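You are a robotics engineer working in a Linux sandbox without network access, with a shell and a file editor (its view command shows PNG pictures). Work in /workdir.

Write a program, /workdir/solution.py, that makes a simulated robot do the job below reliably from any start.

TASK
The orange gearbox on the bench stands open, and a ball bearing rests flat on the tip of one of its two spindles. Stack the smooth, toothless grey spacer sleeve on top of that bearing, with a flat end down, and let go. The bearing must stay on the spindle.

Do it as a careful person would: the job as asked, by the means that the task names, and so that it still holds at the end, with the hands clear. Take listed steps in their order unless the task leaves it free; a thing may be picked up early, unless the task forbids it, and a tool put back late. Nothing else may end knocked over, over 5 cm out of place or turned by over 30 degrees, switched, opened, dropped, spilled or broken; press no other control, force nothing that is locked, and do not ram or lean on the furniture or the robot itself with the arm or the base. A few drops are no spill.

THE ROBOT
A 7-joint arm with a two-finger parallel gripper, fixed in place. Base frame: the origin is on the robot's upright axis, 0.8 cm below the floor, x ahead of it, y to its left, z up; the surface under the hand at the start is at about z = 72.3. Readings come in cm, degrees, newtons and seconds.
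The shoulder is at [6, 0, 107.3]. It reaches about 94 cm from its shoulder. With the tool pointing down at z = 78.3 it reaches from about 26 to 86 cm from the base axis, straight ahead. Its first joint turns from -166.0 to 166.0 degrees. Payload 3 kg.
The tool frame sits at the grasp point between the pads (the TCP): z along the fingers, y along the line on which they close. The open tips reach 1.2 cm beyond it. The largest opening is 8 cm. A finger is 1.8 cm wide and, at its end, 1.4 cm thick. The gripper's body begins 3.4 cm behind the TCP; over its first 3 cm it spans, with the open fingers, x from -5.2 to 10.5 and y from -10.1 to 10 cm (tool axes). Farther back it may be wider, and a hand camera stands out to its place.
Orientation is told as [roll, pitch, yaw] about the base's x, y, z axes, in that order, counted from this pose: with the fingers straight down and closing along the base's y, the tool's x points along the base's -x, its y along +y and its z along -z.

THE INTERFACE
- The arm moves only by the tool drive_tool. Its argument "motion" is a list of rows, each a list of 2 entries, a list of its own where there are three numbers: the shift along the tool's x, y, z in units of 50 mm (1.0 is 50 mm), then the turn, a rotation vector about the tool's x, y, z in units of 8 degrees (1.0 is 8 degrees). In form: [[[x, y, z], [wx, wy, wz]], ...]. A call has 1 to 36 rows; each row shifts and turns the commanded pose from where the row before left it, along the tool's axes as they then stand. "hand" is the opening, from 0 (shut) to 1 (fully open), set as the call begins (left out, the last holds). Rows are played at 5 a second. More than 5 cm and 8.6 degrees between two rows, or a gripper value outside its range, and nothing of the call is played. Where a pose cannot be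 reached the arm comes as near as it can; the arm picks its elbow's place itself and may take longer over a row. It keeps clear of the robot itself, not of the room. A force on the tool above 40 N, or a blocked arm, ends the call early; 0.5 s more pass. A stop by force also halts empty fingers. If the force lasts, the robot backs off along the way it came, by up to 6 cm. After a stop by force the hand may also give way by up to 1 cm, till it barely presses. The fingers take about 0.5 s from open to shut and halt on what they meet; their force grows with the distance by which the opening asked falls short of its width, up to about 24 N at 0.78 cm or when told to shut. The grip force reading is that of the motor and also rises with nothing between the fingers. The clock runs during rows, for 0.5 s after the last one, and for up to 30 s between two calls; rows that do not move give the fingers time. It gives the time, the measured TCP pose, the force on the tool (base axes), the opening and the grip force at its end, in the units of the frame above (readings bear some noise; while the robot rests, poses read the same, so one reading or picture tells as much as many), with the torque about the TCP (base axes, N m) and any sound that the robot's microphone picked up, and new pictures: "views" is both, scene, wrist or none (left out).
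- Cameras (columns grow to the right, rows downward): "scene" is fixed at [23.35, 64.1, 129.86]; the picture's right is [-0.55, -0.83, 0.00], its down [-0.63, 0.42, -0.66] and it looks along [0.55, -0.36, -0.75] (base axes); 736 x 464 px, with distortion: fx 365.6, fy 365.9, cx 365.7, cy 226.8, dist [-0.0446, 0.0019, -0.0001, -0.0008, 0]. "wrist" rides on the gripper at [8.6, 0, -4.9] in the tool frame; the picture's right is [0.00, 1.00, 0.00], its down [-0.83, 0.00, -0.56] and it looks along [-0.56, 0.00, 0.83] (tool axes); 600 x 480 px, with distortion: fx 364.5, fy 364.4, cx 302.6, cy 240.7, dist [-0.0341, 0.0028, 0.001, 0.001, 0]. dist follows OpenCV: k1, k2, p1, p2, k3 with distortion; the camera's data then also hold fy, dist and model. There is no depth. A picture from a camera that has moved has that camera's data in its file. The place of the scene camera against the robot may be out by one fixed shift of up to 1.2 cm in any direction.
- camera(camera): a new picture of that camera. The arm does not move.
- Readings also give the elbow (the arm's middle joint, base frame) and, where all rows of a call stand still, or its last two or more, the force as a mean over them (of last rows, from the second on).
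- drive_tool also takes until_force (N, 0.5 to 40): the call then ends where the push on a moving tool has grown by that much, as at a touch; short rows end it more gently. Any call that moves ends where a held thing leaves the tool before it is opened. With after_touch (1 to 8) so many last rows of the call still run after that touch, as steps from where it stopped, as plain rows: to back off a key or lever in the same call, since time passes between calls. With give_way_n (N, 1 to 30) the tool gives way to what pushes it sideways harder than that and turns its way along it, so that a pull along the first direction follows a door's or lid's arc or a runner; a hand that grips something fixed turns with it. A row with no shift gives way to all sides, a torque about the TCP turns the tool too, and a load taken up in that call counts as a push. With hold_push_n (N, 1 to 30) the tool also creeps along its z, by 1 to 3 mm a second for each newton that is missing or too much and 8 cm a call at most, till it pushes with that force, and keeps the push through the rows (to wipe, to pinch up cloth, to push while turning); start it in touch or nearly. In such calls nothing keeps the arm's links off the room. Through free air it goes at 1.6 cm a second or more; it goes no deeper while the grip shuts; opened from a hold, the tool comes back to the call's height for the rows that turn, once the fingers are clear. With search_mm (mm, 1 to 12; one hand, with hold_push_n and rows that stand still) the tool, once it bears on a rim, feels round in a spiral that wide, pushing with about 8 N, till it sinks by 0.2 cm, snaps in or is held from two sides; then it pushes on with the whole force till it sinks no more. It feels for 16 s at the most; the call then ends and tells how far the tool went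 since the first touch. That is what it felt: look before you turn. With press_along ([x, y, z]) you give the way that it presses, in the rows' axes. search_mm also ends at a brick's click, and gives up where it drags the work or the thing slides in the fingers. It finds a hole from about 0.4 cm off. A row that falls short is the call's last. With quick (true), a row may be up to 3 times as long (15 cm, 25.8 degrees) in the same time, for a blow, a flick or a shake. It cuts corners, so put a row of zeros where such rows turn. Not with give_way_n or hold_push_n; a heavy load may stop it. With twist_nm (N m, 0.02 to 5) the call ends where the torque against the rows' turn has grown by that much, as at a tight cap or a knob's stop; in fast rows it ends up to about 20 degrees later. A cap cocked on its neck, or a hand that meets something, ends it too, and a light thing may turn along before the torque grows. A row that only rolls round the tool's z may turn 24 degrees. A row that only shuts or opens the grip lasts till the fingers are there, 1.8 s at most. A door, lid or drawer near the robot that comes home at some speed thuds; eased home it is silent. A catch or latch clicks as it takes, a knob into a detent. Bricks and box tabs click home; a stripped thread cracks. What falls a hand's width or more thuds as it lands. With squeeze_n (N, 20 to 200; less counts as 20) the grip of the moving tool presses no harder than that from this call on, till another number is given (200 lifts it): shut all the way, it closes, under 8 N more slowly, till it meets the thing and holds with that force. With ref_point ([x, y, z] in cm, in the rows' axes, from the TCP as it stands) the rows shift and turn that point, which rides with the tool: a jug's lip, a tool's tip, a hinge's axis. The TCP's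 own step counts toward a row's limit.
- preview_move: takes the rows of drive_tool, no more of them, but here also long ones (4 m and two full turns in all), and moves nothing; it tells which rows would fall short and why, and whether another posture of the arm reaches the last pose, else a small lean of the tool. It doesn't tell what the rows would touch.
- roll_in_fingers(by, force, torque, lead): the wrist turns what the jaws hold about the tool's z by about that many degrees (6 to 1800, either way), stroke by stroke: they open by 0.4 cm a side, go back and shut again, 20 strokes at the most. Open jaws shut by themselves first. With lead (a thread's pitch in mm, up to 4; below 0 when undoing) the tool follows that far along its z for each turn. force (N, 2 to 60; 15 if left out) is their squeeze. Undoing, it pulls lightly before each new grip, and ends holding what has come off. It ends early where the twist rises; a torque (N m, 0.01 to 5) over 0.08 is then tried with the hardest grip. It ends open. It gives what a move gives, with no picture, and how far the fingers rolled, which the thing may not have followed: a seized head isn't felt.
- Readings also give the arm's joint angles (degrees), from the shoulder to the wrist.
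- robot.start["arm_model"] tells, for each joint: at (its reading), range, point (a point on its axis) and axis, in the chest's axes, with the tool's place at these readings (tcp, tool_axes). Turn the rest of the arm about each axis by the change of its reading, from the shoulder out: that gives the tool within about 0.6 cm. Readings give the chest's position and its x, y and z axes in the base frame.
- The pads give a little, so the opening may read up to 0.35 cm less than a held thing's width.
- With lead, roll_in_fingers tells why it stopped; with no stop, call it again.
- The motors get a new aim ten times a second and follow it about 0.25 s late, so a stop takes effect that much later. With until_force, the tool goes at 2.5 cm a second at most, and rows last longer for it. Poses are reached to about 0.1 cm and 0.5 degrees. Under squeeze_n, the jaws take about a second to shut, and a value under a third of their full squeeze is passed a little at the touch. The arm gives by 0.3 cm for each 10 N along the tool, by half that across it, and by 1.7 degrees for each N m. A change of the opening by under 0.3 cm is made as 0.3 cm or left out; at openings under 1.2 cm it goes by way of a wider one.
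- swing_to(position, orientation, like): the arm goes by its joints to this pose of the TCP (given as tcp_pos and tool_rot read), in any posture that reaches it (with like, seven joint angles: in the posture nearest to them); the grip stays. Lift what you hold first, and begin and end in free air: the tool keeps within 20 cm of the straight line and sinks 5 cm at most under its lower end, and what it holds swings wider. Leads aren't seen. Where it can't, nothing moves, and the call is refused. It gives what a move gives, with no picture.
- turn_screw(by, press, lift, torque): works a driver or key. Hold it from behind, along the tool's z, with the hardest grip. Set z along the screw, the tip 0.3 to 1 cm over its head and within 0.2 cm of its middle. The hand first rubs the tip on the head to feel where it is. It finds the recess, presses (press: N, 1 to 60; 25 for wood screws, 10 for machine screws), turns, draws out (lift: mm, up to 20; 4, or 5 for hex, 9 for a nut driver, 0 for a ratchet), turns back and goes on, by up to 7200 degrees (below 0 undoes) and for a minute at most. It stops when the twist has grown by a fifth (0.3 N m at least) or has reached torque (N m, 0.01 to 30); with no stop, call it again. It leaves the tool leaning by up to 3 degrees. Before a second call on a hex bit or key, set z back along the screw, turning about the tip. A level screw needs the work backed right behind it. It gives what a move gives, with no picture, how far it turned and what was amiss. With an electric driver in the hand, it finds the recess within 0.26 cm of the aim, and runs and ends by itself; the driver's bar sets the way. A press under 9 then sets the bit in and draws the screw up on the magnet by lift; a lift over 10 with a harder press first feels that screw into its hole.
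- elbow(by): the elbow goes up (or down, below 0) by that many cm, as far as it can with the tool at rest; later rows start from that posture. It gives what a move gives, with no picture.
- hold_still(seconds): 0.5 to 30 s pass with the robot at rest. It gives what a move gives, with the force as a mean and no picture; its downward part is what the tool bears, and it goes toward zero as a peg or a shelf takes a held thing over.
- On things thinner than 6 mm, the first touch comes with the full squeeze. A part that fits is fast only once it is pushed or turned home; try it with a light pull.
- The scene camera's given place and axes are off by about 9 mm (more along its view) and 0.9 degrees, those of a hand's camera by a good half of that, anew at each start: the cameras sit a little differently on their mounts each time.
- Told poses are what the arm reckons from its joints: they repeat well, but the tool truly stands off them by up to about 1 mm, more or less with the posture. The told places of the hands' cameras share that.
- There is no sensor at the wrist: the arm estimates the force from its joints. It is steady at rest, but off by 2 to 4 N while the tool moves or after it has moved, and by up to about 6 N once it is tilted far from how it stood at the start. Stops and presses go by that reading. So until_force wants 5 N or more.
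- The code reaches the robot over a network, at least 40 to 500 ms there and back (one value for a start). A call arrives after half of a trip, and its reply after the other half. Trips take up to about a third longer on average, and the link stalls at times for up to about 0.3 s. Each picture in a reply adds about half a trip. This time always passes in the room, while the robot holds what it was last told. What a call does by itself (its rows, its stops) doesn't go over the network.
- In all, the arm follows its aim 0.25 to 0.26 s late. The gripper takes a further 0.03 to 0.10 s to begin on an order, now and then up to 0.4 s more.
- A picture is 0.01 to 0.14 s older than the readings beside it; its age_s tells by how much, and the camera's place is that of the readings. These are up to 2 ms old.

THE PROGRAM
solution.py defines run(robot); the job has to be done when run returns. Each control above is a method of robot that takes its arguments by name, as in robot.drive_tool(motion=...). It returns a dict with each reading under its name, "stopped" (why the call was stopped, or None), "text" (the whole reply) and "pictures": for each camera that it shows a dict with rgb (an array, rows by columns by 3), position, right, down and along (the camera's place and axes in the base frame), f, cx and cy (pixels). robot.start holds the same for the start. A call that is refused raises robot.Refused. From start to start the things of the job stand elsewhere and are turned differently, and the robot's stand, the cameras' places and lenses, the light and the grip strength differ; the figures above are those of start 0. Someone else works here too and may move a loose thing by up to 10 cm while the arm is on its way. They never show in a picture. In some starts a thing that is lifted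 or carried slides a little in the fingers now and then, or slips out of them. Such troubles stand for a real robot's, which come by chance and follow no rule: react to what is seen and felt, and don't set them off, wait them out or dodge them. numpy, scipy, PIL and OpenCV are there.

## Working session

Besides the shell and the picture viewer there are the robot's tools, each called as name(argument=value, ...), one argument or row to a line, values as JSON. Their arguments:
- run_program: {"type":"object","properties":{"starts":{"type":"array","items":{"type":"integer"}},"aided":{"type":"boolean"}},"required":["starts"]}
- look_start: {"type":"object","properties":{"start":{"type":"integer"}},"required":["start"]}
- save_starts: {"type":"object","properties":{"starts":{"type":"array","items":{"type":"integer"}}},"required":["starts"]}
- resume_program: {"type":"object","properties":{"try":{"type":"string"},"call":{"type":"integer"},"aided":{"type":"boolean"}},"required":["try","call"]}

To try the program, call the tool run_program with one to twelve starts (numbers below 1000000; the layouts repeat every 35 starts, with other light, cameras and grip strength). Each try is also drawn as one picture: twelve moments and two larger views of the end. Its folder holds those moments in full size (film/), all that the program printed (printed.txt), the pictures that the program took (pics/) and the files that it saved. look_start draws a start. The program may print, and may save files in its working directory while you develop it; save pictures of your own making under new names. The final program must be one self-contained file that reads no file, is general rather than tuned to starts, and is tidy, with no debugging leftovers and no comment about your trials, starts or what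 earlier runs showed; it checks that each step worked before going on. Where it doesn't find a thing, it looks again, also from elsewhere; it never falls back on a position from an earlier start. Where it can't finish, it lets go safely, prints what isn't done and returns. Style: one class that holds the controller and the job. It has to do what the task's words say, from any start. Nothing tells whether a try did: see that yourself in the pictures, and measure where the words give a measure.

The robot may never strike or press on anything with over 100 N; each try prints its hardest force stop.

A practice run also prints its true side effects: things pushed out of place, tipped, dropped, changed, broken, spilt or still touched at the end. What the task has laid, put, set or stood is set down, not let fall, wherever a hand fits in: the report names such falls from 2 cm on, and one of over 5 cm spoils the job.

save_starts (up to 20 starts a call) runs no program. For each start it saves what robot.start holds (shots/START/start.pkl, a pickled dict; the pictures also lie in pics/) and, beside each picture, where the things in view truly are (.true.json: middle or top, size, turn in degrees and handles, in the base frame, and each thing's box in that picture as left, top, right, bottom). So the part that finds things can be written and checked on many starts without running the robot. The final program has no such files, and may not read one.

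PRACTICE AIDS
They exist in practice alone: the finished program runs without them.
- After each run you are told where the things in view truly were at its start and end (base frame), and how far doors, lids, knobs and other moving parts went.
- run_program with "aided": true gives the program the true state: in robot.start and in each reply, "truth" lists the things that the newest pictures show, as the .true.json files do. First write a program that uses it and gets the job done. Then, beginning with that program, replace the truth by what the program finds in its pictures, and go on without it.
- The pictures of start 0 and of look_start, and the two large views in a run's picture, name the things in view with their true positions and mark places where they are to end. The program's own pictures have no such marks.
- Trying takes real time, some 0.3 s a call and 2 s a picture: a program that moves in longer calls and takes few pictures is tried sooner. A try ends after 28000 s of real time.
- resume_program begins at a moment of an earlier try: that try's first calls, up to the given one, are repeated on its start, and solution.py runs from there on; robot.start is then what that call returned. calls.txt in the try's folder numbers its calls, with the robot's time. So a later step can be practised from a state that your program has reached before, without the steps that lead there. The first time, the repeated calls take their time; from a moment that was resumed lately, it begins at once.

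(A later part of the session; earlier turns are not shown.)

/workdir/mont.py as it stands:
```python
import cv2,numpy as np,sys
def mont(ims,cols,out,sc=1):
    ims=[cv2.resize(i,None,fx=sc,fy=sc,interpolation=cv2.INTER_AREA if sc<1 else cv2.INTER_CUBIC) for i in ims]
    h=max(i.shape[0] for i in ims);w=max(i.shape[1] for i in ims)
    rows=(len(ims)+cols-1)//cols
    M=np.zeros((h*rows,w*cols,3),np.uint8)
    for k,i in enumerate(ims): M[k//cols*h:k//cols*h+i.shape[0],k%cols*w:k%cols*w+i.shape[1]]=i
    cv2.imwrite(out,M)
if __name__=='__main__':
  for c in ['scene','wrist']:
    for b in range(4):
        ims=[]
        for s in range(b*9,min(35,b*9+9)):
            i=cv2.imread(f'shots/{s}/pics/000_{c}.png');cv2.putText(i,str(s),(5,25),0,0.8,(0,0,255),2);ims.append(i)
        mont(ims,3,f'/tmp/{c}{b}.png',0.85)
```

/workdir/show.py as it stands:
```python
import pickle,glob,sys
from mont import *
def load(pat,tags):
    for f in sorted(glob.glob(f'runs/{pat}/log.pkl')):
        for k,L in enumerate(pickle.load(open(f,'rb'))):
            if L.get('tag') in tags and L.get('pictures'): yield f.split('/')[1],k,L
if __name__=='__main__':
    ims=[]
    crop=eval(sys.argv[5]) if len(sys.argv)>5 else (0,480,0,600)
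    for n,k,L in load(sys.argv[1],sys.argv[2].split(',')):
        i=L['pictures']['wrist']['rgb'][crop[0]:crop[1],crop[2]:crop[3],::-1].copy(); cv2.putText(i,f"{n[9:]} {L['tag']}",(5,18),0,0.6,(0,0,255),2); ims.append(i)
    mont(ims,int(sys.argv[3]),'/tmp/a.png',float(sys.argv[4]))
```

run_program(
  starts=[1,2,4,5,6,7,9,13,14,17,25,30],
  aided=true,
)

```text
start 1: the program ran to its end; ended at 87 s after 30 calls; force stops 0; side effects: bearing tipped; spacer tipped; bearing was pushed out of place; picture: runs/008_start1/film.png
truly, at the start (base frame, cm): twenty-two millimetre bearing spacer middle [31.6, 51.5, 73.6], turned 29.0 degrees; ball bearing middle [77.1, 36.5, 79.2], turned 175.0 degrees; reducer pinion middle [39.6, 37.7, 73.7], turned 175.0 degrees; parts tray middle [39.6, 37.7, 73.7], turned -95.0 degrees; new spur gear middle [35.9, 20.0, 73.4], turned 175.0 degrees; twenty-four-tooth timing pulley middle [36.0, 9.9, 73.4], turned 175.0 degrees; sockets drawer middle [41.8, 38.1, 60.9], slid to 0.0 (shut 0.0, open 33.6); shaft coupling middle [35.2, 1.0, 74.4], turned 175.0 degrees
truly, at the end (base frame, cm): twenty-two millimetre bearing spacer middle [80.2, 38.2, 78.4], turned 98.0 degrees; ball bearing middle [78.1, 37.3, 78.7], turned 104.0 degrees; click wrench setting dial middle [85.2, 54.4, 94.1], turned to 0.0 degrees (shut 0.0, open 120.0); click wrench middle [84.4, 56.4, 95.8], turned to -0.0 degrees (shut 0.0, open 32.0); reducer cover middle [96.2, 36.6, 74.2], turned -95.0 degrees; wiping cloth middle [93.2, 13.4, 72.5], its own corners [[87.7, 22.4, 72.5], [84.4, 8.8, 72.4], [98.3, 4.6, 72.5], [101.9, 18.8, 72.7]], 100% lying open; thumb screw middle [99.6, 52.0, 73.7], turned 171.0 degrees; reducer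 pinion middle [39.6, 37.7, 73.7], turned 175.0 degrees; parts tray middle [39.6, 37.7, 73.7], turned -95.0 degrees; belt pluck button middle [72.0, -3.4, 74.7], slid to -0.0 (shut 0.0, open 0.4); sockets drawer middle [41.8, 38.1, 60.9], slid to 0.0 (shut 0.0, open 33.6); new spur gear middle [35.9, 20.0, 73.4], turned 175.0 degrees
truly, parts that move: sockets drawer slides from 0 (shut) to 336 (open) mm: 0 at the start, 0 to 0 on the way, 0 at the end; belt pluck button slides from 0 (shut) to 4 (open) mm: -0 at the start, -0 to -0 on the way, -0 at the end; click wrench setting dial turns from 0 (shut) to 120 (open) degrees: 0 at the start, 0 to 0 on the way, 0 at the end; click wrench turns from 0 (shut) to 32 (open) degrees: -0 at the start, -0 to -0 on the way, -0 at the end; fingers drawer slides from 0 (shut) to 336 (open) mm: 0 at the start, 0 to 0 on the way, 0 at the end

start 2: the program ran to its end; ended at 74 s after 30 calls; force stops 0; side effects: bearing tipped; spacer tipped; bearing was pushed out of place; picture: runs/008_start2/film.png
truly, at the start (base frame, cm): twenty-two millimetre bearing spacer middle [39.8, 23.1, 72.7], turned -100.0 degrees; ball bearing middle [74.0, 52.0, 78.4], turned -175.0 degrees; new spur gear middle [50.1, 29.7, 72.6], turned -175.0 degrees; twenty-four-tooth timing pulley middle [52.0, 19.8, 72.6], turned -175.0 degrees; reducer pinion middle [50.6, 47.8, 72.9], turned -175.0 degrees; parts tray middle [50.6, 47.8, 72.8], turned -85.0 degrees; shaft coupling middle [52.7, 10.9, 73.6], turned -175.0 degrees; sockets drawer middle [39.0, 47.4, 60.0], slid to 0.0 (shut 0.0, open 33.6)
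truly, at the end (base frame, cm): twenty-two millimetre bearing spacer middle [71.9, 46.7, 76.6], turned -90.0 degrees; ball bearing middle [72.1, 50.0, 77.5], turned 132.0 degrees; click wrench setting dial middle [78.9, 71.1, 93.2], turned to 0.0 degrees (shut 0.0, open 120.0); reducer pinion middle [50.6, 47.8, 72.9], turned -175.0 degrees; parts tray middle [50.6, 47.8, 72.8], turned -85.0 degrees; click wrench middle [77.8, 72.8, 94.9], turned to -0.0 degrees (shut 0.0, open 32.0); reducer cover middle [92.8, 55.4, 73.3], turned -85.0 degrees; new spur gear middle [50.1, 29.7, 72.6], turned -175.0 degrees; wiping cloth middle [93.9, 32.1, 71.7], its own corners [[86.9, 40.0, 71.7], [86.1, 25.9, 71.6], [100.5, 24.3, 71.7], [101.5, 38.9, 71.8]], 100% lying open; thumb screw middle [93.5, 71.2, 72.8], turned -179.0 degrees; twenty-four-tooth timing pulley middle [52.0, 19.8, 72.6], turned -175.0 degrees; sockets drawer middle [39.0, 47.4, 60.0], slid to 0.0 (shut 0.0, open 33.6); shaft coupling middle [52.7, 10.9, 73.6], turned -175.0 degrees
truly, parts that move: sockets drawer slides from 0 (shut) to 336 (open) mm: 0 at the start, 0 to 0 on the way, 0 at the end; belt pluck button slides from 0 (shut) to 4 (open) mm: -0 at the start, -0 to -0 on the way, -0 at the end; click wrench setting dial turns from 0 (shut) to 120 (open) degrees: 0 at the start, 0 to 0 on the way, 0 at the end; click wrench turns from 0 (shut) to 32 (open) degrees: -0 at the start, -0 to -0 on the way, -0 at the end; fingers drawer slides from 0 (shut) to 336 (open) mm: 0 at the start, 0 to 0 on the way, 0 at the end

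start 4: the program ran to its end; ended at 78 s after 32 calls; force stops 0; side effects: none; picture: runs/008_start4/film.png
truly, at the start (base frame, cm): twenty-two millimetre bearing spacer middle [27.3, 30.8, 73.0], turned 3.0 degrees; ball bearing middle [71.7, 55.2, 78.7], turned -173.0 degrees; new spur gear middle [54.0, 26.5, 72.9], turned -173.0 degrees; twenty-four-tooth timing pulley middle [56.2, 16.7, 72.9], turned -173.0 degrees; shaft coupling middle [57.3, 7.8, 73.9], turned -173.0 degrees; reducer pinion middle [53.9, 44.6, 73.2], turned -173.0 degrees; parts tray middle [53.9, 44.6, 73.1], turned -83.0 degrees; gripper finger middle [56.5, 0.8, 73.6], turned -81.0 degrees; gripper finger middle [61.8, 1.5, 73.6], turned -83.0 degrees; belt pluck button middle [75.1, 15.2, 74.1], slid to -0.0 (shut 0.0, open 0.4)
truly, at the end (base frame, cm): twenty-two millimetre bearing spacer middle [71.7, 55.2, 80.5], turned 150.0 degrees; ball bearing middle [71.7, 55.2, 78.7], turned -173.0 degrees; reducer pinion middle [53.9, 44.6, 73.2], turned -173.0 degrees; parts tray middle [53.9, 44.6, 73.1], turned -83.0 degrees; click wrench setting dial middle [75.9, 74.5, 93.5], turned to 0.0 degrees (shut 0.0, open 120.0); click wrench middle [74.7, 76.2, 95.2], turned to -0.0 degrees (shut 0.0, open 32.0); reducer cover middle [90.4, 59.3, 73.6], turned -83.0 degrees; new spur gear middle [54.0, 26.5, 72.9], turned -173.0 degrees; wiping cloth middle [92.3, 36.0, 71.9], its own corners [[85.0, 43.7, 71.9], [84.7, 29.6, 71.9], [99.1, 28.5, 71.9], [99.6, 43.1, 72.1]], 100% lying open; thumb screw middle [90.5, 75.1, 73.1], turned -177.0 degrees; twenty-four-tooth timing pulley middle [56.2, 16.7, 72.9], turned -173.0 degrees; sockets drawer middle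 [36.8, 49.4, 60.3], slid to 0.0 (shut 0.0, open 33.6)
truly, parts that move: belt pluck button slides from 0 (shut) to 4 (open) mm: -0 at the start, -0 to -0 on the way, -0 at the end; click wrench setting dial turns from 0 (shut) to 120 (open) degrees: 0 at the start, 0 to 0 on the way, 0 at the end; click wrench turns from 0 (shut) to 32 (open) degrees: -0 at the start, -0 to -0 on the way, -0 at the end; sockets drawer slides from 0 (shut) to 336 (open) mm: 0 at the start, 0 to 0 on the way, 0 at the end; fingers drawer slides from 0 (shut) to 336 (open) mm: 0 at the start, 0 to 0 on the way, 0 at the end; screws drawer slides from 0 (shut) to 336 (open) mm: 0 at the start, 0 to 0 on the way, 0 at the end

start 5: the program ran to its end; ended at 79 s after 30 calls; force stops 0; side effects: none; picture: runs/008_start5/film.png
truly, at the start (base frame, cm): twenty-two millimetre bearing spacer middle [36.9, 42.3, 73.0], turned 67.0 degrees; ball bearing middle [74.1, 21.4, 78.7], turned 174.0 degrees
truly, at the end (base frame, cm): twenty-two millimetre bearing spacer middle [74.1, 21.5, 80.5], turned 141.0 degrees; ball bearing middle [74.1, 21.4, 78.7], turned 173.0 degrees; new spur gear middle [52.4, 16.1, 72.9], turned 174.0 degrees; reducer pinion middle [56.4, 33.7, 73.2], turned 174.0 degrees; click wrench setting dial middle [82.7, 39.2, 93.6], turned to 0.0 degrees (shut 0.0, open 120.0); parts tray middle [56.4, 33.7, 73.2], turned -96.0 degrees; click wrench middle [81.9, 41.1, 95.3], turned to -0.0 degrees (shut 0.0, open 32.0); twenty-four-tooth timing pulley middle [52.3, 6.0, 72.9], turned 174.0 degrees; reducer cover middle [93.2, 21.1, 73.7], turned -96.0 degrees; shaft coupling middle [51.2, -2.9, 73.9], turned 174.0 degrees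; wiping cloth middle [89.7, -2.0, 72.0], its own corners [[84.4, 7.1, 72.0], [80.8, -6.5, 71.9], [94.6, -11.0, 72.0], [98.5, 3.2, 72.2]], 100% lying open; thumb screw middle [97.0, 36.4, 73.2], turned 170.0 degrees; thumb screw middle [98.4, 43.8, 73.2], turned 177.0 degrees
truly, parts that move: belt pluck button slides from 0 (shut) to 4 (open) mm: -0 at the start, -0 to -0 on the way, -0 at the end; click wrench turns from 0 (shut) to 32 (open) degrees: -0 at the start, -0 to -0 on the way, -0 at the end; click wrench setting dial turns from 0 (shut) to 120 (open) degrees: 0 at the start, 0 to 0 on the way, 0 at the end

start 6: the program ran to its end; ended at 114 s after 43 calls; force stops 0; side effects: none; picture: runs/008_start6/film.png
truly, at the start (base frame, cm): twenty-two millimetre bearing spacer middle [34.1, 18.2, 72.9], turned 113.0 degrees; ball bearing middle [69.8, 32.7, 78.6], turned -178.0 degrees; reducer pinion middle [51.1, 23.9, 73.1], turned -178.0 degrees; parts tray middle [51.1, 23.9, 73.0], turned -88.0 degrees; click wrench middle [74.5, 53.3, 95.1], turned to -0.0 degrees (shut 0.0, open 32.0); sockets drawer middle [34.6, 29.7, 60.2], slid to 0.0 (shut 0.0, open 33.6); click wrench setting dial middle [75.6, 51.5, 93.4], turned to 0.0 degrees (shut 0.0, open 120.0); new spur gear middle [49.9, 5.8, 72.8], turned -178.0 degrees
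truly, at the end (base frame, cm): twenty-two millimetre bearing spacer middle [69.9, 32.7, 80.4], turned -70.0 degrees; ball bearing middle [69.8, 32.7, 78.6], turned -178.0 degrees; reducer pinion middle [51.1, 23.9, 73.1], turned -178.0 degrees; parts tray middle [51.1, 23.9, 73.0], turned -88.0 degrees; click wrench middle [74.5, 53.3, 95.1], turned to -0.0 degrees (shut 0.0, open 32.0); reducer cover middle [88.7, 35.2, 73.5], turned -88.0 degrees; new spur gear middle [49.9, 5.8, 72.8], turned -178.0 degrees; wiping cloth middle [88.8, 11.9, 71.8], its own corners [[82.2, 20.1, 71.8], [80.7, 6.1, 71.8], [95.0, 3.8, 71.8], [96.7, 18.3, 72.0]], 100% lying open; thumb screw middle [90.1, 51.0, 73.0], turned 178.0 degrees; twenty-four-tooth timing pulley middle [51.3, -4.1, 72.8], turned -178.0 degrees; belt pluck button middle [69.9, -7.6, 74.0], slid to -0.0 (shut 0.0, open 0.4); sockets drawer middle [34.6, 29.7, 60.2], slid to 0.0 (shut 0.0, open 33.6)
truly, parts that move: click wrench turns from 0 (shut) to 32 (open) degrees: -0 at the start, -0 to -0 on the way, -0 at the end; sockets drawer slides from 0 (shut) to 336 (open) mm: 0 at the start, 0 to 0 on the way, 0 at the end; click wrench setting dial turns from 0 (shut) to 120 (open) degrees: 0 at the start, 0 to 0 on the way, 0 at the end; belt pluck button slides from 0 (shut) to 4 (open) mm: -0 at the start, -0 to -0 on the way, -0 at the end; fingers drawer slides from 0 (shut) to 336 (open) mm: 0 at the start, 0 to 0 on the way, 0 at the end

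start 7: the program ran to its end; ended at 76 s after 27 calls; force stops 0; side effects: none; picture: runs/008_start7/film.png
truly, at the start (base frame, cm): twenty-two millimetre bearing spacer middle [32.1, 12.3, 71.8], turned -132.0 degrees; ball bearing middle [75.7, 39.9, 77.4], turned -179.0 degrees; twenty-four-tooth timing pulley middle [42.1, 8.9, 71.6], turned -179.0 degrees; shaft coupling middle [42.3, -0.1, 72.6], turned -179.0 degrees; new spur gear middle [40.9, 18.9, 71.6], turned -179.0 degrees; gripper finger middle [55.2, -12.8, 72.4], turned -87.0 degrees; gripper finger middle [60.5, -12.7, 72.4], turned -89.0 degrees; reducer pinion middle [42.5, 37.0, 71.9], turned -179.0 degrees; parts tray middle [42.5, 37.0, 71.9], turned -89.0 degrees; belt pluck button middle [75.0, -0.4, 72.9], slid to -0.0 (shut 0.0, open 0.4)
truly, at the end (base frame, cm): twenty-two millimetre bearing spacer middle [75.6, 39.9, 79.3], turned 45.0 degrees; ball bearing middle [75.7, 39.9, 77.4], turned -179.0 degrees; reducer cover middle [94.6, 42.1, 72.4], turned -89.0 degrees; reducer pinion middle [42.5, 37.0, 71.9], turned -179.0 degrees; parts tray middle [42.5, 37.0, 71.9], turned -89.0 degrees; wiping cloth middle [94.3, 18.7, 70.7], its own corners [[87.8, 27.0, 70.7], [86.1, 13.1, 70.6], [100.3, 10.5, 70.7], [102.3, 25.0, 70.9]], 100% lying open; new spur gear middle [40.9, 18.9, 71.6], turned -179.0 degrees; sockets drawer middle [40.4, 37.5, 59.1], slid to 0.0 (shut 0.0, open 33.6); twenty-four-tooth timing pulley middle [42.1, 8.9, 71.6], turned -179.0 degrees
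truly, parts that move: belt pluck button slides from 0 (shut) to 4 (open) mm: -0 at the start, -0 to -0 on the way, -0 at the end; click wrench turns from 0 (shut) to 32 (open) degrees: -0 at the start, -0 to -0 on the way, -0 at the end; sockets drawer slides from 0 (shut) to 336 (open) mm: 0 at the start, 0 to 0 on the way, 0 at the end; fingers drawer slides from 0 (shut) to 336 (open) mm: 0 at the start, 0 to 0 on the way, 0 at the end; screws drawer slides from 0 (shut) to 336 (open) mm: 0 at the start, 0 to 0 on the way, 0 at the end; flanges drawer slides from 0 (shut) to 336 (open) mm: 0 at the start, 0 to 0 on the way, 0 at the end

start 9: the program ran to its end; ended at 107 s after 48 calls; force stops 0; side effects: none; picture: runs/008_start9/film.png
truly, at the start (base frame, cm): twenty-two millimetre bearing spacer middle [46.6, 36.9, 73.3], turned 38.0 degrees; ball bearing middle [79.6, 43.7, 79.0], turned 177.0 degrees; twenty-four-tooth timing pulley middle [57.7, 8.3, 73.2], turned 177.0 degrees; new spur gear middle [57.2, 18.4, 73.2], turned 177.0 degrees; shaft coupling middle [57.2, -0.7, 74.2], turned 177.0 degrees; gripper finger middle [55.2, -7.3, 74.0], turned -91.0 degrees; gripper finger middle [60.5, -7.5, 74.0], turned -93.0 degrees; reducer pinion middle [60.2, 36.2, 73.5], turned 177.0 degrees; parts tray middle [60.2, 36.2, 73.5], turned -93.0 degrees; belt pluck button middle [76.0, 3.6, 74.5], slid to -0.0 (shut 0.0, open 0.4); encoder battery middle [56.0, -20.9, 74.7], turned -86.0 degrees
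truly, at the end (base frame, cm): twenty-two millimetre bearing spacer middle [46.2, 33.3, 73.3], turned 71.0 degrees; ball bearing middle [79.6, 43.7, 79.0], turned 177.0 degrees; reducer pinion middle [60.2, 36.2, 73.5], turned 177.0 degrees; parts tray middle [60.2, 36.2, 73.5], turned -93.0 degrees; click wrench setting dial middle [87.1, 61.9, 93.9], turned to 0.0 degrees (shut 0.0, open 120.0); click wrench middle [86.2, 63.8, 95.6], turned to -0.0 degrees (shut 0.0, open 32.0); new spur gear middle [57.2, 18.4, 73.2], turned 177.0 degrees; twenty-four-tooth timing pulley middle [57.7, 8.3, 73.2], turned 177.0 degrees
truly, parts that move: belt pluck button slides from 0 (shut) to 4 (open) mm: -0 at the start, -0 to -0 on the way, -0 at the end; click wrench setting dial turns from 0 (shut) to 120 (open) degrees: 0 at the start, 0 to 0 on the way, 0 at the end; click wrench turns from 0 (shut) to 32 (open) degrees: -0 at the start, -0 to -0 on the way, -0 at the end; sockets drawer slides from 0 (shut) to 336 (open) mm: 0 at the start, 0 to 0 on the way, 0 at the end; fingers drawer slides from 0 (shut) to 336 (open) mm: 0 at the start, 0 to 0 on the way, 0 at the end

start 13: the program ran to its end; ended at 117 s after 49 calls; force stops 0; side effects: bearing tipped; spacer tipped; bearing was pushed out of place; picture: runs/008_start13/film.png
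truly, at the start (base frame, cm): twenty-two millimetre bearing spacer middle [36.4, 12.5, 72.4], turned -110.0 degrees; ball bearing middle [78.7, 31.0, 78.1], turned 179.0 degrees; shaft coupling middle [58.2, -13.3, 73.3], turned 179.0 degrees; twenty-four-tooth timing pulley middle [58.3, -4.3, 72.3], turned 179.0 degrees; gripper finger middle [56.5, -21.0, 73.1], turned -89.0 degrees; new spur gear middle [57.4, 5.7, 72.3], turned 179.0 degrees; gripper finger middle [61.8, -21.0, 73.1], turned -91.0 degrees; encoder battery middle [57.9, -34.6, 73.8], turned -83.0 degrees; belt pluck button middle [76.8, -9.2, 73.5], slid to -0.0 (shut 0.0, open 0.4); encoder battery middle [57.8, -40.0, 73.8], turned -102.0 degrees; screws drawer middle [42.8, -26.9, 59.7], slid to 0.0 (shut 0.0, open 33.6); reducer pinion middle [59.6, 23.7, 72.6], turned 179.0 degrees; parts tray middle [59.6, 23.7, 72.6], turned -91.0 degrees
truly, at the end (base frame, cm): twenty-two millimetre bearing spacer middle [81.3, 32.9, 77.9], turned 67.0 degrees; ball bearing middle [79.6, 31.9, 77.3], turned 164.0 degrees; reducer pinion middle [59.6, 23.7, 72.6], turned 179.0 degrees; parts tray middle [59.6, 23.7, 72.6], turned -91.0 degrees; click wrench setting dial middle [85.4, 49.5, 92.9], turned to 0.0 degrees (shut 0.0, open 120.0); click wrench middle [84.4, 51.3, 94.7], turned to -0.0 degrees (shut 0.0, open 32.0); reducer cover middle [97.7, 32.6, 73.1], turned -91.0 degrees; new spur gear middle [57.4, 5.7, 72.3], turned 179.0 degrees; wiping cloth middle [96.6, 9.2, 71.4], its own corners [[90.4, 17.8, 71.4], [88.2, 3.9, 71.3], [102.4, 0.8, 71.4], [104.8, 15.3, 71.6]], 100% lying open; thumb screw middle [99.9, 48.2, 72.5], turned 176.0 degrees; twenty-four-tooth timing pulley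 middle [58.3, -4.3, 72.3], turned 179.0 degrees; thumb screw middle [100.5, 55.7, 72.5], turned -178.0 degrees; belt pluck button middle [76.8, -9.2, 73.5], slid to -0.0 (shut 0.0, open 0.4); sockets drawer middle [43.3, 29.7, 59.7], slid to 0.0 (shut 0.0, open 33.6)
truly, parts that move: belt pluck button slides from 0 (shut) to 4 (open) mm: -0 at the start, -0 to -0 on the way, -0 at the end; screws drawer slides from 0 (shut) to 336 (open) mm: 0 at the start, 0 to 0 on the way, 0 at the end; click wrench turns from 0 (shut) to 32 (open) degrees: -0 at the start, -0 to -0 on the way, -0 at the end; sockets drawer slides from 0 (shut) to 336 (open) mm: 0 at the start, 0 to 0 on the way, 0 at the end; fingers drawer slides from 0 (shut) to 336 (open) mm: 0 at the start, 0 to 0 on the way, 0 at the end; click wrench setting dial turns from 0 (shut) to 120 (open) degrees: 0 at the start, 0 to 0 on the way, 0 at the end

start 14: the program ran to its end; ended at 75 s after 30 calls; force stops 0; side effects: none; picture: runs/008_start14/film.png
truly, at the start (base frame, cm): twenty-two millimetre bearing spacer middle [27.3, 47.2, 71.7], turned -156.0 degrees; ball bearing middle [67.6, 54.9, 77.4], turned -174.0 degrees
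truly, at the end (base frame, cm): twenty-two millimetre bearing spacer middle [67.6, 54.9, 79.2], turned -68.0 degrees; ball bearing middle [67.6, 54.9, 77.4], turned -174.0 degrees; reducer pinion middle [53.3, 51.2, 71.9], turned -174.0 degrees; parts tray middle [53.3, 51.2, 71.8], turned -84.0 degrees; new spur gear middle [53.2, 33.1, 71.6], turned -174.0 degrees; reducer cover middle [86.3, 58.7, 72.3], turned -84.0 degrees; wiping cloth middle [87.9, 35.4, 70.7], its own corners [[80.7, 43.2, 70.7], [80.2, 29.1, 70.6], [94.6, 27.7, 70.7], [95.3, 42.4, 70.9]], 100% lying open
truly, parts that move: belt pluck button slides from 0 (shut) to 4 (open) mm: -0 at the start, -0 to -0 on the way, -0 at the end; click wrench turns from 0 (shut) to 32 (open) degrees: -0 at the start, -0 to -0 on the way, -0 at the end

start 17: the program ran to its end; ended at 72 s after 31 calls; force stops 1, the hardest at 65 N; side effects: none; picture: runs/008_start17/film.png
truly, at the start (base frame, cm): twenty-two millimetre bearing spacer middle [29.2, 66.2, 72.3], turned 77.0 degrees; ball bearing middle [68.1, 41.6, 78.0], turned -175.0 degrees; shaft coupling middle [50.1, 19.3, 73.2], turned -175.0 degrees; twenty-four-tooth timing pulley middle [49.3, 28.2, 72.2], turned -175.0 degrees; new spur gear middle [47.3, 38.1, 72.2], turned -175.0 degrees; belt pluck button middle [70.3, 1.5, 73.4], slid to -0.0 (shut 0.0, open 0.4); gripper finger middle [51.4, -12.4, 73.0], turned -83.0 degrees
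truly, at the end (base frame, cm): twenty-two millimetre bearing spacer middle [68.2, 41.6, 79.8], turned 46.0 degrees; ball bearing middle [68.1, 41.6, 78.0], turned -175.0 degrees; new spur gear middle [47.3, 38.1, 72.2], turned -175.0 degrees; twenty-four-tooth timing pulley middle [49.3, 28.2, 72.2], turned -175.0 degrees; click wrench setting dial middle [72.9, 60.7, 92.8], turned to 0.0 degrees (shut 0.0, open 120.0); click wrench middle [71.7, 62.5, 94.6], turned to -0.0 degrees (shut 0.0, open 32.0); shaft coupling middle [50.1, 19.3, 73.2], turned -175.0 degrees; reducer pinion middle [47.7, 56.2, 72.5], turned -175.0 degrees; parts tray middle [47.7, 56.2, 72.5], turned -85.0 degrees; reducer cover middle [86.9, 45.2, 73.0], turned -85.0 degrees; wiping cloth middle [88.1, 21.9, 71.3], its own corners [[81.1, 29.7, 71.3], [80.4, 15.7, 71.2], [94.8, 14.1, 71.3], [95.7, 28.7, 71.5]], 100% lying open; thumb screw middle [87.4, 61.0, 72.4], turned -179.0 degrees; belt pluck button middle [70.3, 1.5, 73.4], slid to -0.0 (shut 0.0, open 0.4); sockets drawer middle [33.1, 36.8, 59.6], slid to 0.0 (shut 0.0, open 33.6)
truly, parts that move: belt pluck button slides from 0 (shut) to 4 (open) mm: -0 at the start, -0 to -0 on the way, -0 at the end; click wrench setting dial turns from 0 (shut) to 120 (open) degrees: 0 at the start, 0 to 0 on the way, 0 at the end; click wrench turns from 0 (shut) to 32 (open) degrees: -0 at the start, -0 to -0 on the way, -0 at the end; sockets drawer slides from 0 (shut) to 336 (open) mm: 0 at the start, 0 to 0 on the way, 0 at the end; fingers drawer slides from 0 (shut) to 336 (open) mm: 0 at the start, 0 to 0 on the way, 0 at the end

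start 25: the program ran to its end; ended at 85 s after 31 calls; force stops 0; side effects: none; picture: runs/008_start25/film.png
truly, at the start (base frame, cm): twenty-two millimetre bearing spacer middle [26.9, 32.8, 72.3], turned -106.0 degrees; ball bearing middle [-1.9, 78.8, 78.0], turned -84.0 degrees; new spur gear middle [24.4, 60.6, 72.2], turned -84.0 degrees; twenty-four-tooth timing pulley middle [34.2, 62.8, 72.2], turned -84.0 degrees; shaft coupling middle [43.1, 63.8, 73.2], turned -84.0 degrees; reducer pinion middle [6.3, 60.6, 72.5], turned -84.0 degrees; parts tray middle [6.3, 60.6, 72.5], turned 6.0 degrees; gripper finger middle [52.4, 63.2, 73.0], turned 8.0 degrees; gripper finger middle [51.8, 68.4, 73.0], turned 6.0 degrees
truly, at the end (base frame, cm): twenty-two millimetre bearing spacer middle [-1.9, 78.7, 79.8], turned 89.0 degrees; ball bearing middle [-1.9, 78.8, 78.0], turned -84.0 degrees; reducer pinion middle [6.3, 60.6, 72.5], turned -84.0 degrees; parts tray middle [6.3, 60.6, 72.5], turned 6.0 degrees; reducer cover middle [-5.8, 97.5, 73.0], turned 6.0 degrees; new spur gear middle [24.4, 60.6, 72.2], turned -84.0 degrees; wiping cloth middle [17.5, 99.2, 71.3], its own corners [[9.8, 92.1, 71.3], [23.8, 91.6, 71.2], [25.1, 106.0, 71.3], [10.5, 106.7, 71.5]], 100% lying open; twenty-four-tooth timing pulley middle [34.2, 62.8, 72.2], turned -84.0 degrees; belt pluck button middle [38.2, 81.8, 73.4], slid to -0.0 (shut 0.0, open 0.4)
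truly, parts that move: click wrench setting dial turns from 0 (shut) to 120 (open) degrees: 0 at the start, 0 to 0 on the way, 0 at the end; click wrench turns from 0 (shut) to 32 (open) degrees: -0 at the start, -0 to -0 on the way, -0 at the end; belt pluck button slides from 0 (shut) to 4 (open) mm: -0 at the start, -0 to -0 on the way, -0 at the end; sockets drawer slides from 0 (shut) to 336 (open) mm: 0 at the start, 0 to 0 on the way, 0 at the end; screws drawer slides from 0 (shut) to 336 (open) mm: 0 at the start, 0 to 0 on the way, 0 at the end; fingers drawer slides from 0 (shut) to 336 (open) mm: 0 at the start, 0 to 0 on the way, 0 at the end; flanges drawer slides from 0 (shut) to 336 (open) mm: 0 at the start, 0 to 0 on the way, 0 at the end

start 30: the program ran to its end; ended at 76 s after 32 calls; force stops 0; side effects: none; picture: runs/008_start30/film.png
truly, at the start (base frame, cm): twenty-two millimetre bearing spacer middle [35.2, 47.7, 72.4], turned 71.0 degrees; shaft coupling middle [58.8, 6.4, 73.3], turned -180.0 degrees; twenty-four-tooth timing pulley middle [58.7, 15.4, 72.3], turned -180.0 degrees; gripper finger middle [60.6, -6.6, 73.1], turned -88.0 degrees; gripper finger middle [65.9, -6.5, 73.1], turned -90.0 degrees; new spur gear middle [57.7, 25.4, 72.3], turned -180.0 degrees; encoder battery middle [62.2, -20.2, 73.8], turned -82.0 degrees; belt pluck button middle [80.6, 5.6, 73.5], slid to -0.0 (shut 0.0, open 0.4); encoder battery middle [62.2, -25.5, 73.8], turned -101.0 degrees; tension carriage middle [87.2, -2.7, 74.6], slid to 0.0 (shut -0.4, open 0.4)
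truly, at the end (base frame, cm): twenty-two millimetre bearing spacer middle [81.8, 45.7, 79.9], turned 132.0 degrees; ball bearing middle [81.8, 45.8, 78.1], turned -180.0 degrees; reducer pinion middle [59.5, 43.4, 72.6], turned -180.0 degrees; parts tray middle [59.5, 43.4, 72.6], turned -90.0 degrees; click wrench middle [87.1, 66.2, 94.7], turned to -0.0 degrees (shut 0.0, open 32.0); reducer cover middle [100.8, 47.7, 73.1], turned -90.0 degrees; wiping cloth middle [100.1, 24.4, 71.4], its own corners [[93.8, 32.8, 71.4], [91.8, 18.9, 71.3], [106.0, 16.1, 71.4], [108.2, 30.6, 71.6]], 100% lying open; sockets drawer middle [46.5, 43.9, 59.7], slid to 0.0 (shut 0.0, open 33.6)
truly, parts that move: belt pluck button slides from 0 (shut) to 4 (open) mm: -0 at the start, -0 to -0 on the way, -0 at the end; tension carriage slides from -4 (shut) to 4 (open) mm: 0 at the start, 0 to 0 on the way, 0 at the end; click wrench turns from 0 (shut) to 32 (open) degrees: -0 at the start, -0 to -0 on the way, -0 at the end; sockets drawer slides from 0 (shut) to 336 (open) mm: 0 at the start, 0 to 0 on the way, 0 at the end; fingers drawer slides from 0 (shut) to 336 (open) mm: 0 at the start, 0 to 0 on the way, 0 at the end
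```

```bash
cd /workdir; grep '!!\|touch' runs/008*/printed.txt | cut -c6-200; cat > inhand.py <<'E'
from show import *
from scipy.spatial.transform import Rotation as Rot
last=None
for n,k,L in load(sys.argv[1],['grip','lift','c1','c2','down']):
    R=Rot.from_euler('xyz',L['tool_rot'],degrees=True).as_matrix()@np.diag([-1.,1,-1])
    t=[t for t in L['truth'] if 'spacer' in t['name']]
    if n!=last: print('\n'+n,round(L['pictures']['wrist']['f']),end=' '); last=n
    if t: print(L['tag'],(R.T@(np.array(t[0]['centre'])-L['tcp_pos'])).round(1)[[0,2]],t[0]['tilt'],end=' | ')
E
python3 inhand.py '00[78]*'
```

```text
008_start1/printed.txt:!! SHORT 7.332553971041298 clock: 34.3
008_start1/printed.txt:touch 1.450000000000017
008_start13/printed.txt:touch 1.480000000000004
008_start13/printed.txt:!! dropped
008_start13/printed.txt:touch 1.5100000000000051
008_start13/printed.txt:!! dropped
008_start13/printed.txt:touch 1.5
008_start14/printed.txt:!! SHORT 7.472326270621076 clock: 32.4
008_start14/printed.txt:touch 1.5500000000000114
008_start17/printed.txt:!! SHORT 0.796538707818322 clock: 32.2
008_start17/printed.txt:!! moved
008_start17/printed.txt:touch 1.5300000000000153
008_start17/printed.txt:!! SHORT 0.34361455204016966 clock: 51.2
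008_start2/printed.txt:!! SHORT 5.845883954245978 clock: 30.4
008_start2/printed.txt:touch 1.490000000000009
008_start25/printed.txt:touch 1.5400000000000063
008_start30/printed.txt:!! SHORT 15.513179809775695 clock: 30.3
008_start30/printed.txt:!! moved
008_start30/printed.txt:touch 1.5400000000000063
008_start4/printed.txt:touch 1.490000000000009
008_start5/printed.txt:!! moved
008_start5/printed.txt:touch 1.5600000000000023
008_start6/printed.txt:touch 1.490000000000009
008_start6/printed.txt:!! dropped
008_start6/printed.txt:touch 1.5
008_start7/printed.txt:touch 1.450000000000017
008_start7/printed.txt:!! SHORT 0.32202484376209956 clock: 74.1
008_start9/printed.txt:!! SHORT 11.016948853931595 clock: 27.4
008_start9/printed.txt:touch 1.460000000000008
008_start9/printed.txt:!! dropped
008_start9/printed.txt:!! SHORT 8.367018148573072 clock: 46.6
008_start9/printed.txt:!! SHORT 17.283896742187657 clock: 49.9
008_start9/printed.txt:touch 1.460000000000008
008_start9/printed.txt:!! dropped
008_start9/printed.txt:!! SHORT 9.425788165287166 clock: 67.0
008_start9/printed.txt:!! SHORT 18.02858811447374 clock: 70.1
008_start9/printed.txt:touch 1.450000000000017
008_start9/printed.txt:!! dropped
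008_start9/printed.txt:!! SHORT 9.514265271965732 clock: 87.2
008_start9/printed.txt:!! SHORT 16.05053301513466 clock: 90.5
008_start9/printed.txt:touch 1.460000000000008
008_start9/printed.txt:!! dropped
008_start9/printed.txt:!! SHORT 7.826322429123731 clock: 106.9

007_start15 364 grip [-0.4  0.8] 0 | lift [-0.4  0.8] 0 | c1 [-0.4  0.8] 0 | c2 [-0.4  0.8] 0 | down [-0.4  0.8] 0 | 
007_start23 364 grip [-0.5  0.7] 0 | lift [-0.5  0.7] 0 | c1 [-0.5  0.7] 0 | c2 [-0.5  0.8] 0 | down [-0.5  0.8] 0 | 
007_start28 364 grip [-0.5  1.1] 0 | lift [-0.6  1. ] 1 | c1 [-0.6  1. ] 0 | c2 [-0.6  1.1] 1 | down [-0.5  1. ] 0 | 
007_start8 364 grip [-0.4  0.7] 0 | lift [-0.4  0.7] 0 | c1 [-12.6   3.3] 90 | 
008_start1 364 grip [-0.3  0.6] 0 | lift [-0.4  0.6] 0 | c1 [-0.8  1.7] 3 | c2 [-0.8  1.8] 3 | down [-0.8  1.7] 3 | 
008_start13 364 grip [-0.5  0.7] 0 | lift [-4.7  6.4] 0 | grip [-0.4  0.7] 0 | lift [-0.4  0.7] 1 | c1 [-1.7 10.7] 180 | grip [-0.4  0.7] 180 | lift [-0.4  0.7] 179 | c1 [-0.3  0.7] 180 | c2 [-0.3  0.8] 179 | down [-0.2  1.1] 176 | 
008_start14 364 grip [-0.5  0.8] 0 | lift [-0.5  0.7] 1 | c1 [-0.5  0.8] 1 | c2 [-0.5  0.7] 0 | down [-0.5  0.8] 0 | 
008_start17 364 grip [-0.4  0.7] 0 | lift [-0.4  0.8] 0 | c1 [-0.4  0.7] 0 | c2 [-0.4  0.8] 0 | down [-0.4  0.7] 0 | 
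008_start2 364 grip [-0.4  0.6] 0 | lift [-0.5  0.6] 1 | c1 [-0.7  0.8] 3 | c2 [-0.6  0.9] 3 | down [-0.6  0.9] 2 | 
008_start25 364 grip [-0.4  0.7] 0 | lift [-0.3  0.7] 1 | c1 [-0.4  0.8] 0 | c2 [-0.4  0.7] 0 | down [-0.4  0.8] 1 | 
008_start30 364 grip [-0.4  0.7] 0 | lift [-0.5  0.7] 0 | c1 [-0.4  0.7] 0 | c2 [-0.4  0.7] 0 | down [-0.5  0.7] 0 | 
008_start4 364 grip [-0.5  0.7] 0 | lift [-0.5  0.7] 1 | c1 [-0.6  0.7] 1 | c2 [-0.5  0.7] 1 | down [-0.5  0.7] 1 | 
008_start5 364 grip [-0.4  0.8] 0 | lift [-0.4  0.8] 0 | c1 [-0.4  0.7] 0 | c2 [-0.3  0.8] 0 | down [-0.3  0.8] 0 | 
008_start6 364 grip [-0.4  0.7] 0 | lift [-0.4  0.8] 0 | c1 [-4.4  9.1] 0 | grip [-0.3  0.7] 0 | lift [-0.4  0.8] 0 | c1 [-0.7  1.1] 1 | c2 [-0.7  1.2] 1 | down [-0.7  1.1] 1 | 
008_start7 364 grip [-0.4  0.7] 0 | lift [-0.4  0.7] 0 | c1 [-0.8  1.2] 3 | c2 [-0.8  1.2] 3 | down [-0.9  1.5] 1 | 
008_start9 364 grip [-0.3  0.7] 0 | lift [-0.4  0.7] 1 | c1 [-6.7  7.9] 0 | grip [-0.4  0.6] 0 | lift [-4.8  7.6] 0 | grip [-0.3  0.7] 0 | lift [-4.2  9.2] 0 | grip [-0.4  0.6] 0 | lift [-3.9  7. ] 0 | 
```

```bash
cd /workdir; f(){ sed 's/F \[/F[/; s/, /,/g' | cut -c1-${1:-200}; }; echo 17; grep -B2 -A15 'SHORT 0.79' runs/008_start17/printed.txt | grep -v '^[tfmwgjc]' | f 330; echo 1; grep -B2 -A15 'SHORT' runs/008_start1/printed.txt | grep -v '^[tfmwgjc]' | f 300; echo 9; grep '^[0-9].* \(grip\|lift\|c1\) ' runs/008_start9/printed.txt | f 160; for s in 1 2 13; do echo $s; grep '^[0-9]' runs/008_start$s/printed.txt | tail -11 | head -9 | f 85; done; python3 -c "
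from show import *
for n,k,L in load('00[78]*',['grip']): print(n[9:],L['gripper_force'],L['finger_gap'],end=' | ')
"
```

```text
17
27.4 over [55.44,54.56,100.86] [-1.0,30.0,110.7] F[-11.2,-12.2,1.2] gap 7.99 [62.0,58.3,-17.3,39.7,-11.6,97.9,-60.3] stopped in row 17: the force on the tool passed its limit at 65 N (the readings are from after the stop); the commanded pose is now the measured one
32.2 s1 [26.46,61.13,87.06] [-0.6,28.8,-119.2] F[1.43,1.71,0.77] gap 7.99 [63.5,28.2,2.8,120.5,-51.2,4.0,-125.0] 
!! SHORT 0.796538707818322 clock: 32.2
elbow: [15.51,20.1,131.19]
stops so far: 1,the hardest at 65 N
34.1 s2 [29.17,66.2,77.34] [0.1,29.9,-118.9] F[1.17,0.75,0.57] gap 5.81 [70.0,47.9,-5.1,102.8,-51.9,-0.5,-121.5] 
!! moved
1
30.0 None [77.13,36.46,87.9] [-0.1,29.9,-152.8] F[0.01,-0.96,1.67] gap 8.0 [20.8,47.8,6.9,86.9,-13.0,15.9,-171.6] 
34.3 over [61.47,46.31,103.83] [-0.4,29.9,96.6] F[1.4,1.8,1.2] gap 8.0 [56.1,62.5,-30.5,29.5,1.1,107.6,-59.5] 
!! SHORT 7.332553971041298 clock: 34.3
elbow: [26.99,23.6,115.6]
out of reach,approached as far as the arm can: row 17 (row 17: the arm is stretched; short by 1.5 cm and 7.0 degrees)
39.1 s1 [26.86,52.98,88.14] [-0.1,30.1,161.0] F[0.52,-0.85,1.06] gap 8.0 [96.9,23.4,-22.8,120.7,-31.0,44.4,-61.6] 
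41.5 s2 [31.58,51.49,78.69] [-0.1,30.1,160.9] F[1.81,2.06,2.44] gap 5.8 [92.2,36.3,-23.9,119.1,-31.9,31.8,-60.6] 
43.9 None [31.61,51.45,75.19] [0.5,29.9,161.2] F[1.9,0.98,1.45] gap 5.8 [91.0,41.2,-22.8,117.0,-31.8,29.5,-59.3] 
9
40.1 grip [46.49,36.81,74.09] [-0.4,30.2,121.3] F[-0.07,-0.56,0.82] gap 4.13 [46.2,39.5,2.0,114.6,-45.5,45.0,-35.4] 
42.6 lift [46.56,36.81,83.38] [0.3,29.9,121.7] F[1.7,-0.32,-2.27] gap 4.13 [44.1,27.2,5.1,118.5,-40.3,52.1,-42.5] 
43.7 c1 [51.46,38.03,83.44] [0.5,29.8,140.0] F[-1.5,-0.4,-0.9] gap 0.0 [41.3,29.6,4.2,115.7,-49.2,44.2,-55.9] stopped in row 3: the held thing left the tool; th
62.6 grip [48.51,37.37,74.05] [-0.2,30.0,132.4] F[-0.23,0.25,-0.59] gap 4.17 [42.9,40.1,3.7,113.9,-53.7,41.6,-40.6] 
64.3 lift [48.54,37.37,82.29] [0.3,30.1,132.7] F[-0.1,1.8,-1.4] gap 0.0 [40.9,29.2,6.8,118.1,-48.4,47.3,-47.5] stopped in row 7: the held thing left the tool; t
82.3 grip [48.84,38.11,74.09] [0.1,29.7,137.7] F[0.21,1.34,-0.26] gap 4.13 [47.1,40.1,-0.8,114.1,-52.7,37.8,-45.3] 
84.5 lift [48.86,38.13,83.38] [-0.1,30.2,138.1] F[2.6,-0.7,0.1] gap 0.0 [45.4,27.6,2.1,119.0,-48.1,44.0,-52.4] stopped in row 8: the held thing left the tool; t
102.4 grip [45.99,33.33,74.08] [-0.3,29.8,109.6] F[-0.22,-0.1,-0.44] gap 4.13 [44.8,37.6,1.0,117.8,-39.8,45.8,-30.5] 
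104.0 lift [46.0,33.39,81.31] [0.1,30.0,110.0] F[1.2,0.2,0.0] gap 0.0 [43.5,27.9,3.2,120.8,-36.5,52.1,-35.4] stopped in row 6: the held thing left the tool; the
1
66.3 None [77.03,36.39,83.25] [0.0,29.9,-152.8] F[2.75,0.3,-0.39] gap 4.06 [11.5,54.9
68.1 None [77.04,36.41,83.22] [0.0,29.9,-152.8] F[2.73,-0.04,-0.51] gap 4.06 [11.5,55
69.9 None [77.03,36.41,83.13] [0.0,29.9,-152.8] F[1.06,-0.65,-0.22] gap 4.06 [11.6,55
71.7 None [77.04,36.42,83.08] [0.0,29.9,-152.8] F[1.32,-0.33,0.33] gap 4.06 [11.6,55.
73.5 None [77.0,36.34,82.96] [0.0,29.9,-152.8] F[1.92,-0.31,1.34] gap 4.06 [11.6,55.2
75.2 None [76.93,36.39,82.98] [0.1,29.9,-152.8] F[0.82,-0.57,1.76] gap 4.06 [11.7,55.
77.0 None [76.93,36.38,82.98] [0.0,30.0,-152.8] F[0.65,-0.52,4.49] gap 4.06 [11.7,55.
78.4 down [76.93,36.38,82.98] [0.0,30.0,-152.8] F[0.85,-0.32,4.94] gap 4.06 [11.7,55.
81.6 open [76.91,36.38,82.98] [0.0,29.9,-152.8] F[0.82,-0.22,2.73] gap 5.56 [11.6,55.
2
57.5 None [74.1,52.04,81.52] [-0.2,30.4,-143.0] F[0.39,-0.04,-0.14] gap 4.12 [23.5,70
59.0 None [74.13,52.06,81.46] [-0.2,30.4,-143.0] F[0.63,-0.39,0.1] gap 4.12 [23.5,70.
60.5 None [74.06,51.98,81.42] [-0.2,30.4,-143.0] F[0.99,-0.41,0.24] gap 4.12 [23.5,69
62.0 None [74.05,52.0,81.34] [-0.2,30.4,-143.0] F[0.87,-0.32,0.53] gap 4.12 [23.5,70.
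63.5 None [74.07,52.01,81.25] [-0.2,30.4,-143.0] F[0.71,-0.48,1.13] gap 4.12 [23.5,70
64.9 None [74.07,52.01,81.25] [-0.2,30.4,-143.0] F[0.66,-0.63,2.39] gap 4.12 [23.5,70
66.5 None [74.07,52.01,81.25] [-0.2,30.4,-143.0] F[0.65,-0.7,4.83] gap 4.12 [23.5,70.
67.6 down [74.07,52.01,81.25] [-0.2,30.4,-143.0] F[0.86,-0.53,5.23] gap 4.12 [23.5,70
70.0 open [74.07,52.01,81.26] [-0.2,30.4,-143.0] F[0.51,-0.28,2.74] gap 5.61 [23.5,70
13
100.7 c2 [78.65,31.01,82.46] [0.0,30.1,-156.7] F[0.18,-1.03,-2.15] gap 4.12 [-0.1,57.
102.3 None [78.6,31.0,81.14] [0.0,30.1,-157.2] F[0.51,-0.64,-1.37] gap 4.12 [0.9,58.6
103.7 None [78.62,31.0,81.09] [0.0,30.1,-157.2] F[0.24,-0.83,-1.31] gap 4.12 [0.9,58.
105.1 None [78.56,30.96,80.98] [0.0,30.1,-157.2] F[0.21,-0.48,-1.51] gap 4.12 [0.9,58
106.5 None [78.56,30.99,80.91] [0.0,30.1,-157.2] F[0.96,-0.81,-1.81] gap 4.12 [1.0,58
108.1 None [78.58,30.99,80.92] [0.0,30.1,-157.2] F[1.02,-0.98,-1.08] gap 4.1 [1.0,58.
109.5 None [78.58,30.99,80.92] [0.0,30.2,-157.2] F[0.91,-1.14,1.86] gap 4.1 [1.0,58.8
110.5 down [78.58,30.99,80.92] [0.0,30.2,-157.2] F[1.15,-0.96,2.28] gap 4.1 [1.0,58.8
113.2 open [78.58,30.99,80.92] [0.0,30.1,-157.2] F[0.92,-0.89,-0.29] gap 5.6 [1.0,58.
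15 38.3 4.08 | 23 37.8 4.08 | 28 27.9 4.11 | 8 20.8 4.14 | 1 41.8 4.09 | 13 30.2 4.15 | 13 30.5 4.15 | 13 29.9 4.12 | 14 38.4 4.14 | 17 28.2 4.13 | 2 32.9 4.12 | 25 40.9 4.18 | 30 32.2 4.14 | 4 36.7 4.15 | 5 24.9 4.11 | 6 37.0 4.14 | 6 36.8 4.14 | 7 34.2 4.11 | 9 25.1 4.13 | 9 24.8 4.17 | 9 25.5 4.13 | 9 25.0 4.13 | 
```

```bash
cd /workdir; python3 - <<'E'
from show import *
ims=[]
for s in (1,2,13,7):
    A=list(load(f'008_start{s}',['grip','c1','c2','down','open']))[-5:]
    for n,k,L in A:
        i=L['pictures']['wrist']['rgb'][270:480,170:430,::-1].copy(); cv2.putText(i,f"{n[9:]} {L['tag']}",(5,18),0,0.6,(0,0,255),2); ims.append(i)
mont(ims,5,'/tmp/a.png',1.3)
E
```

```text
(no output)
```

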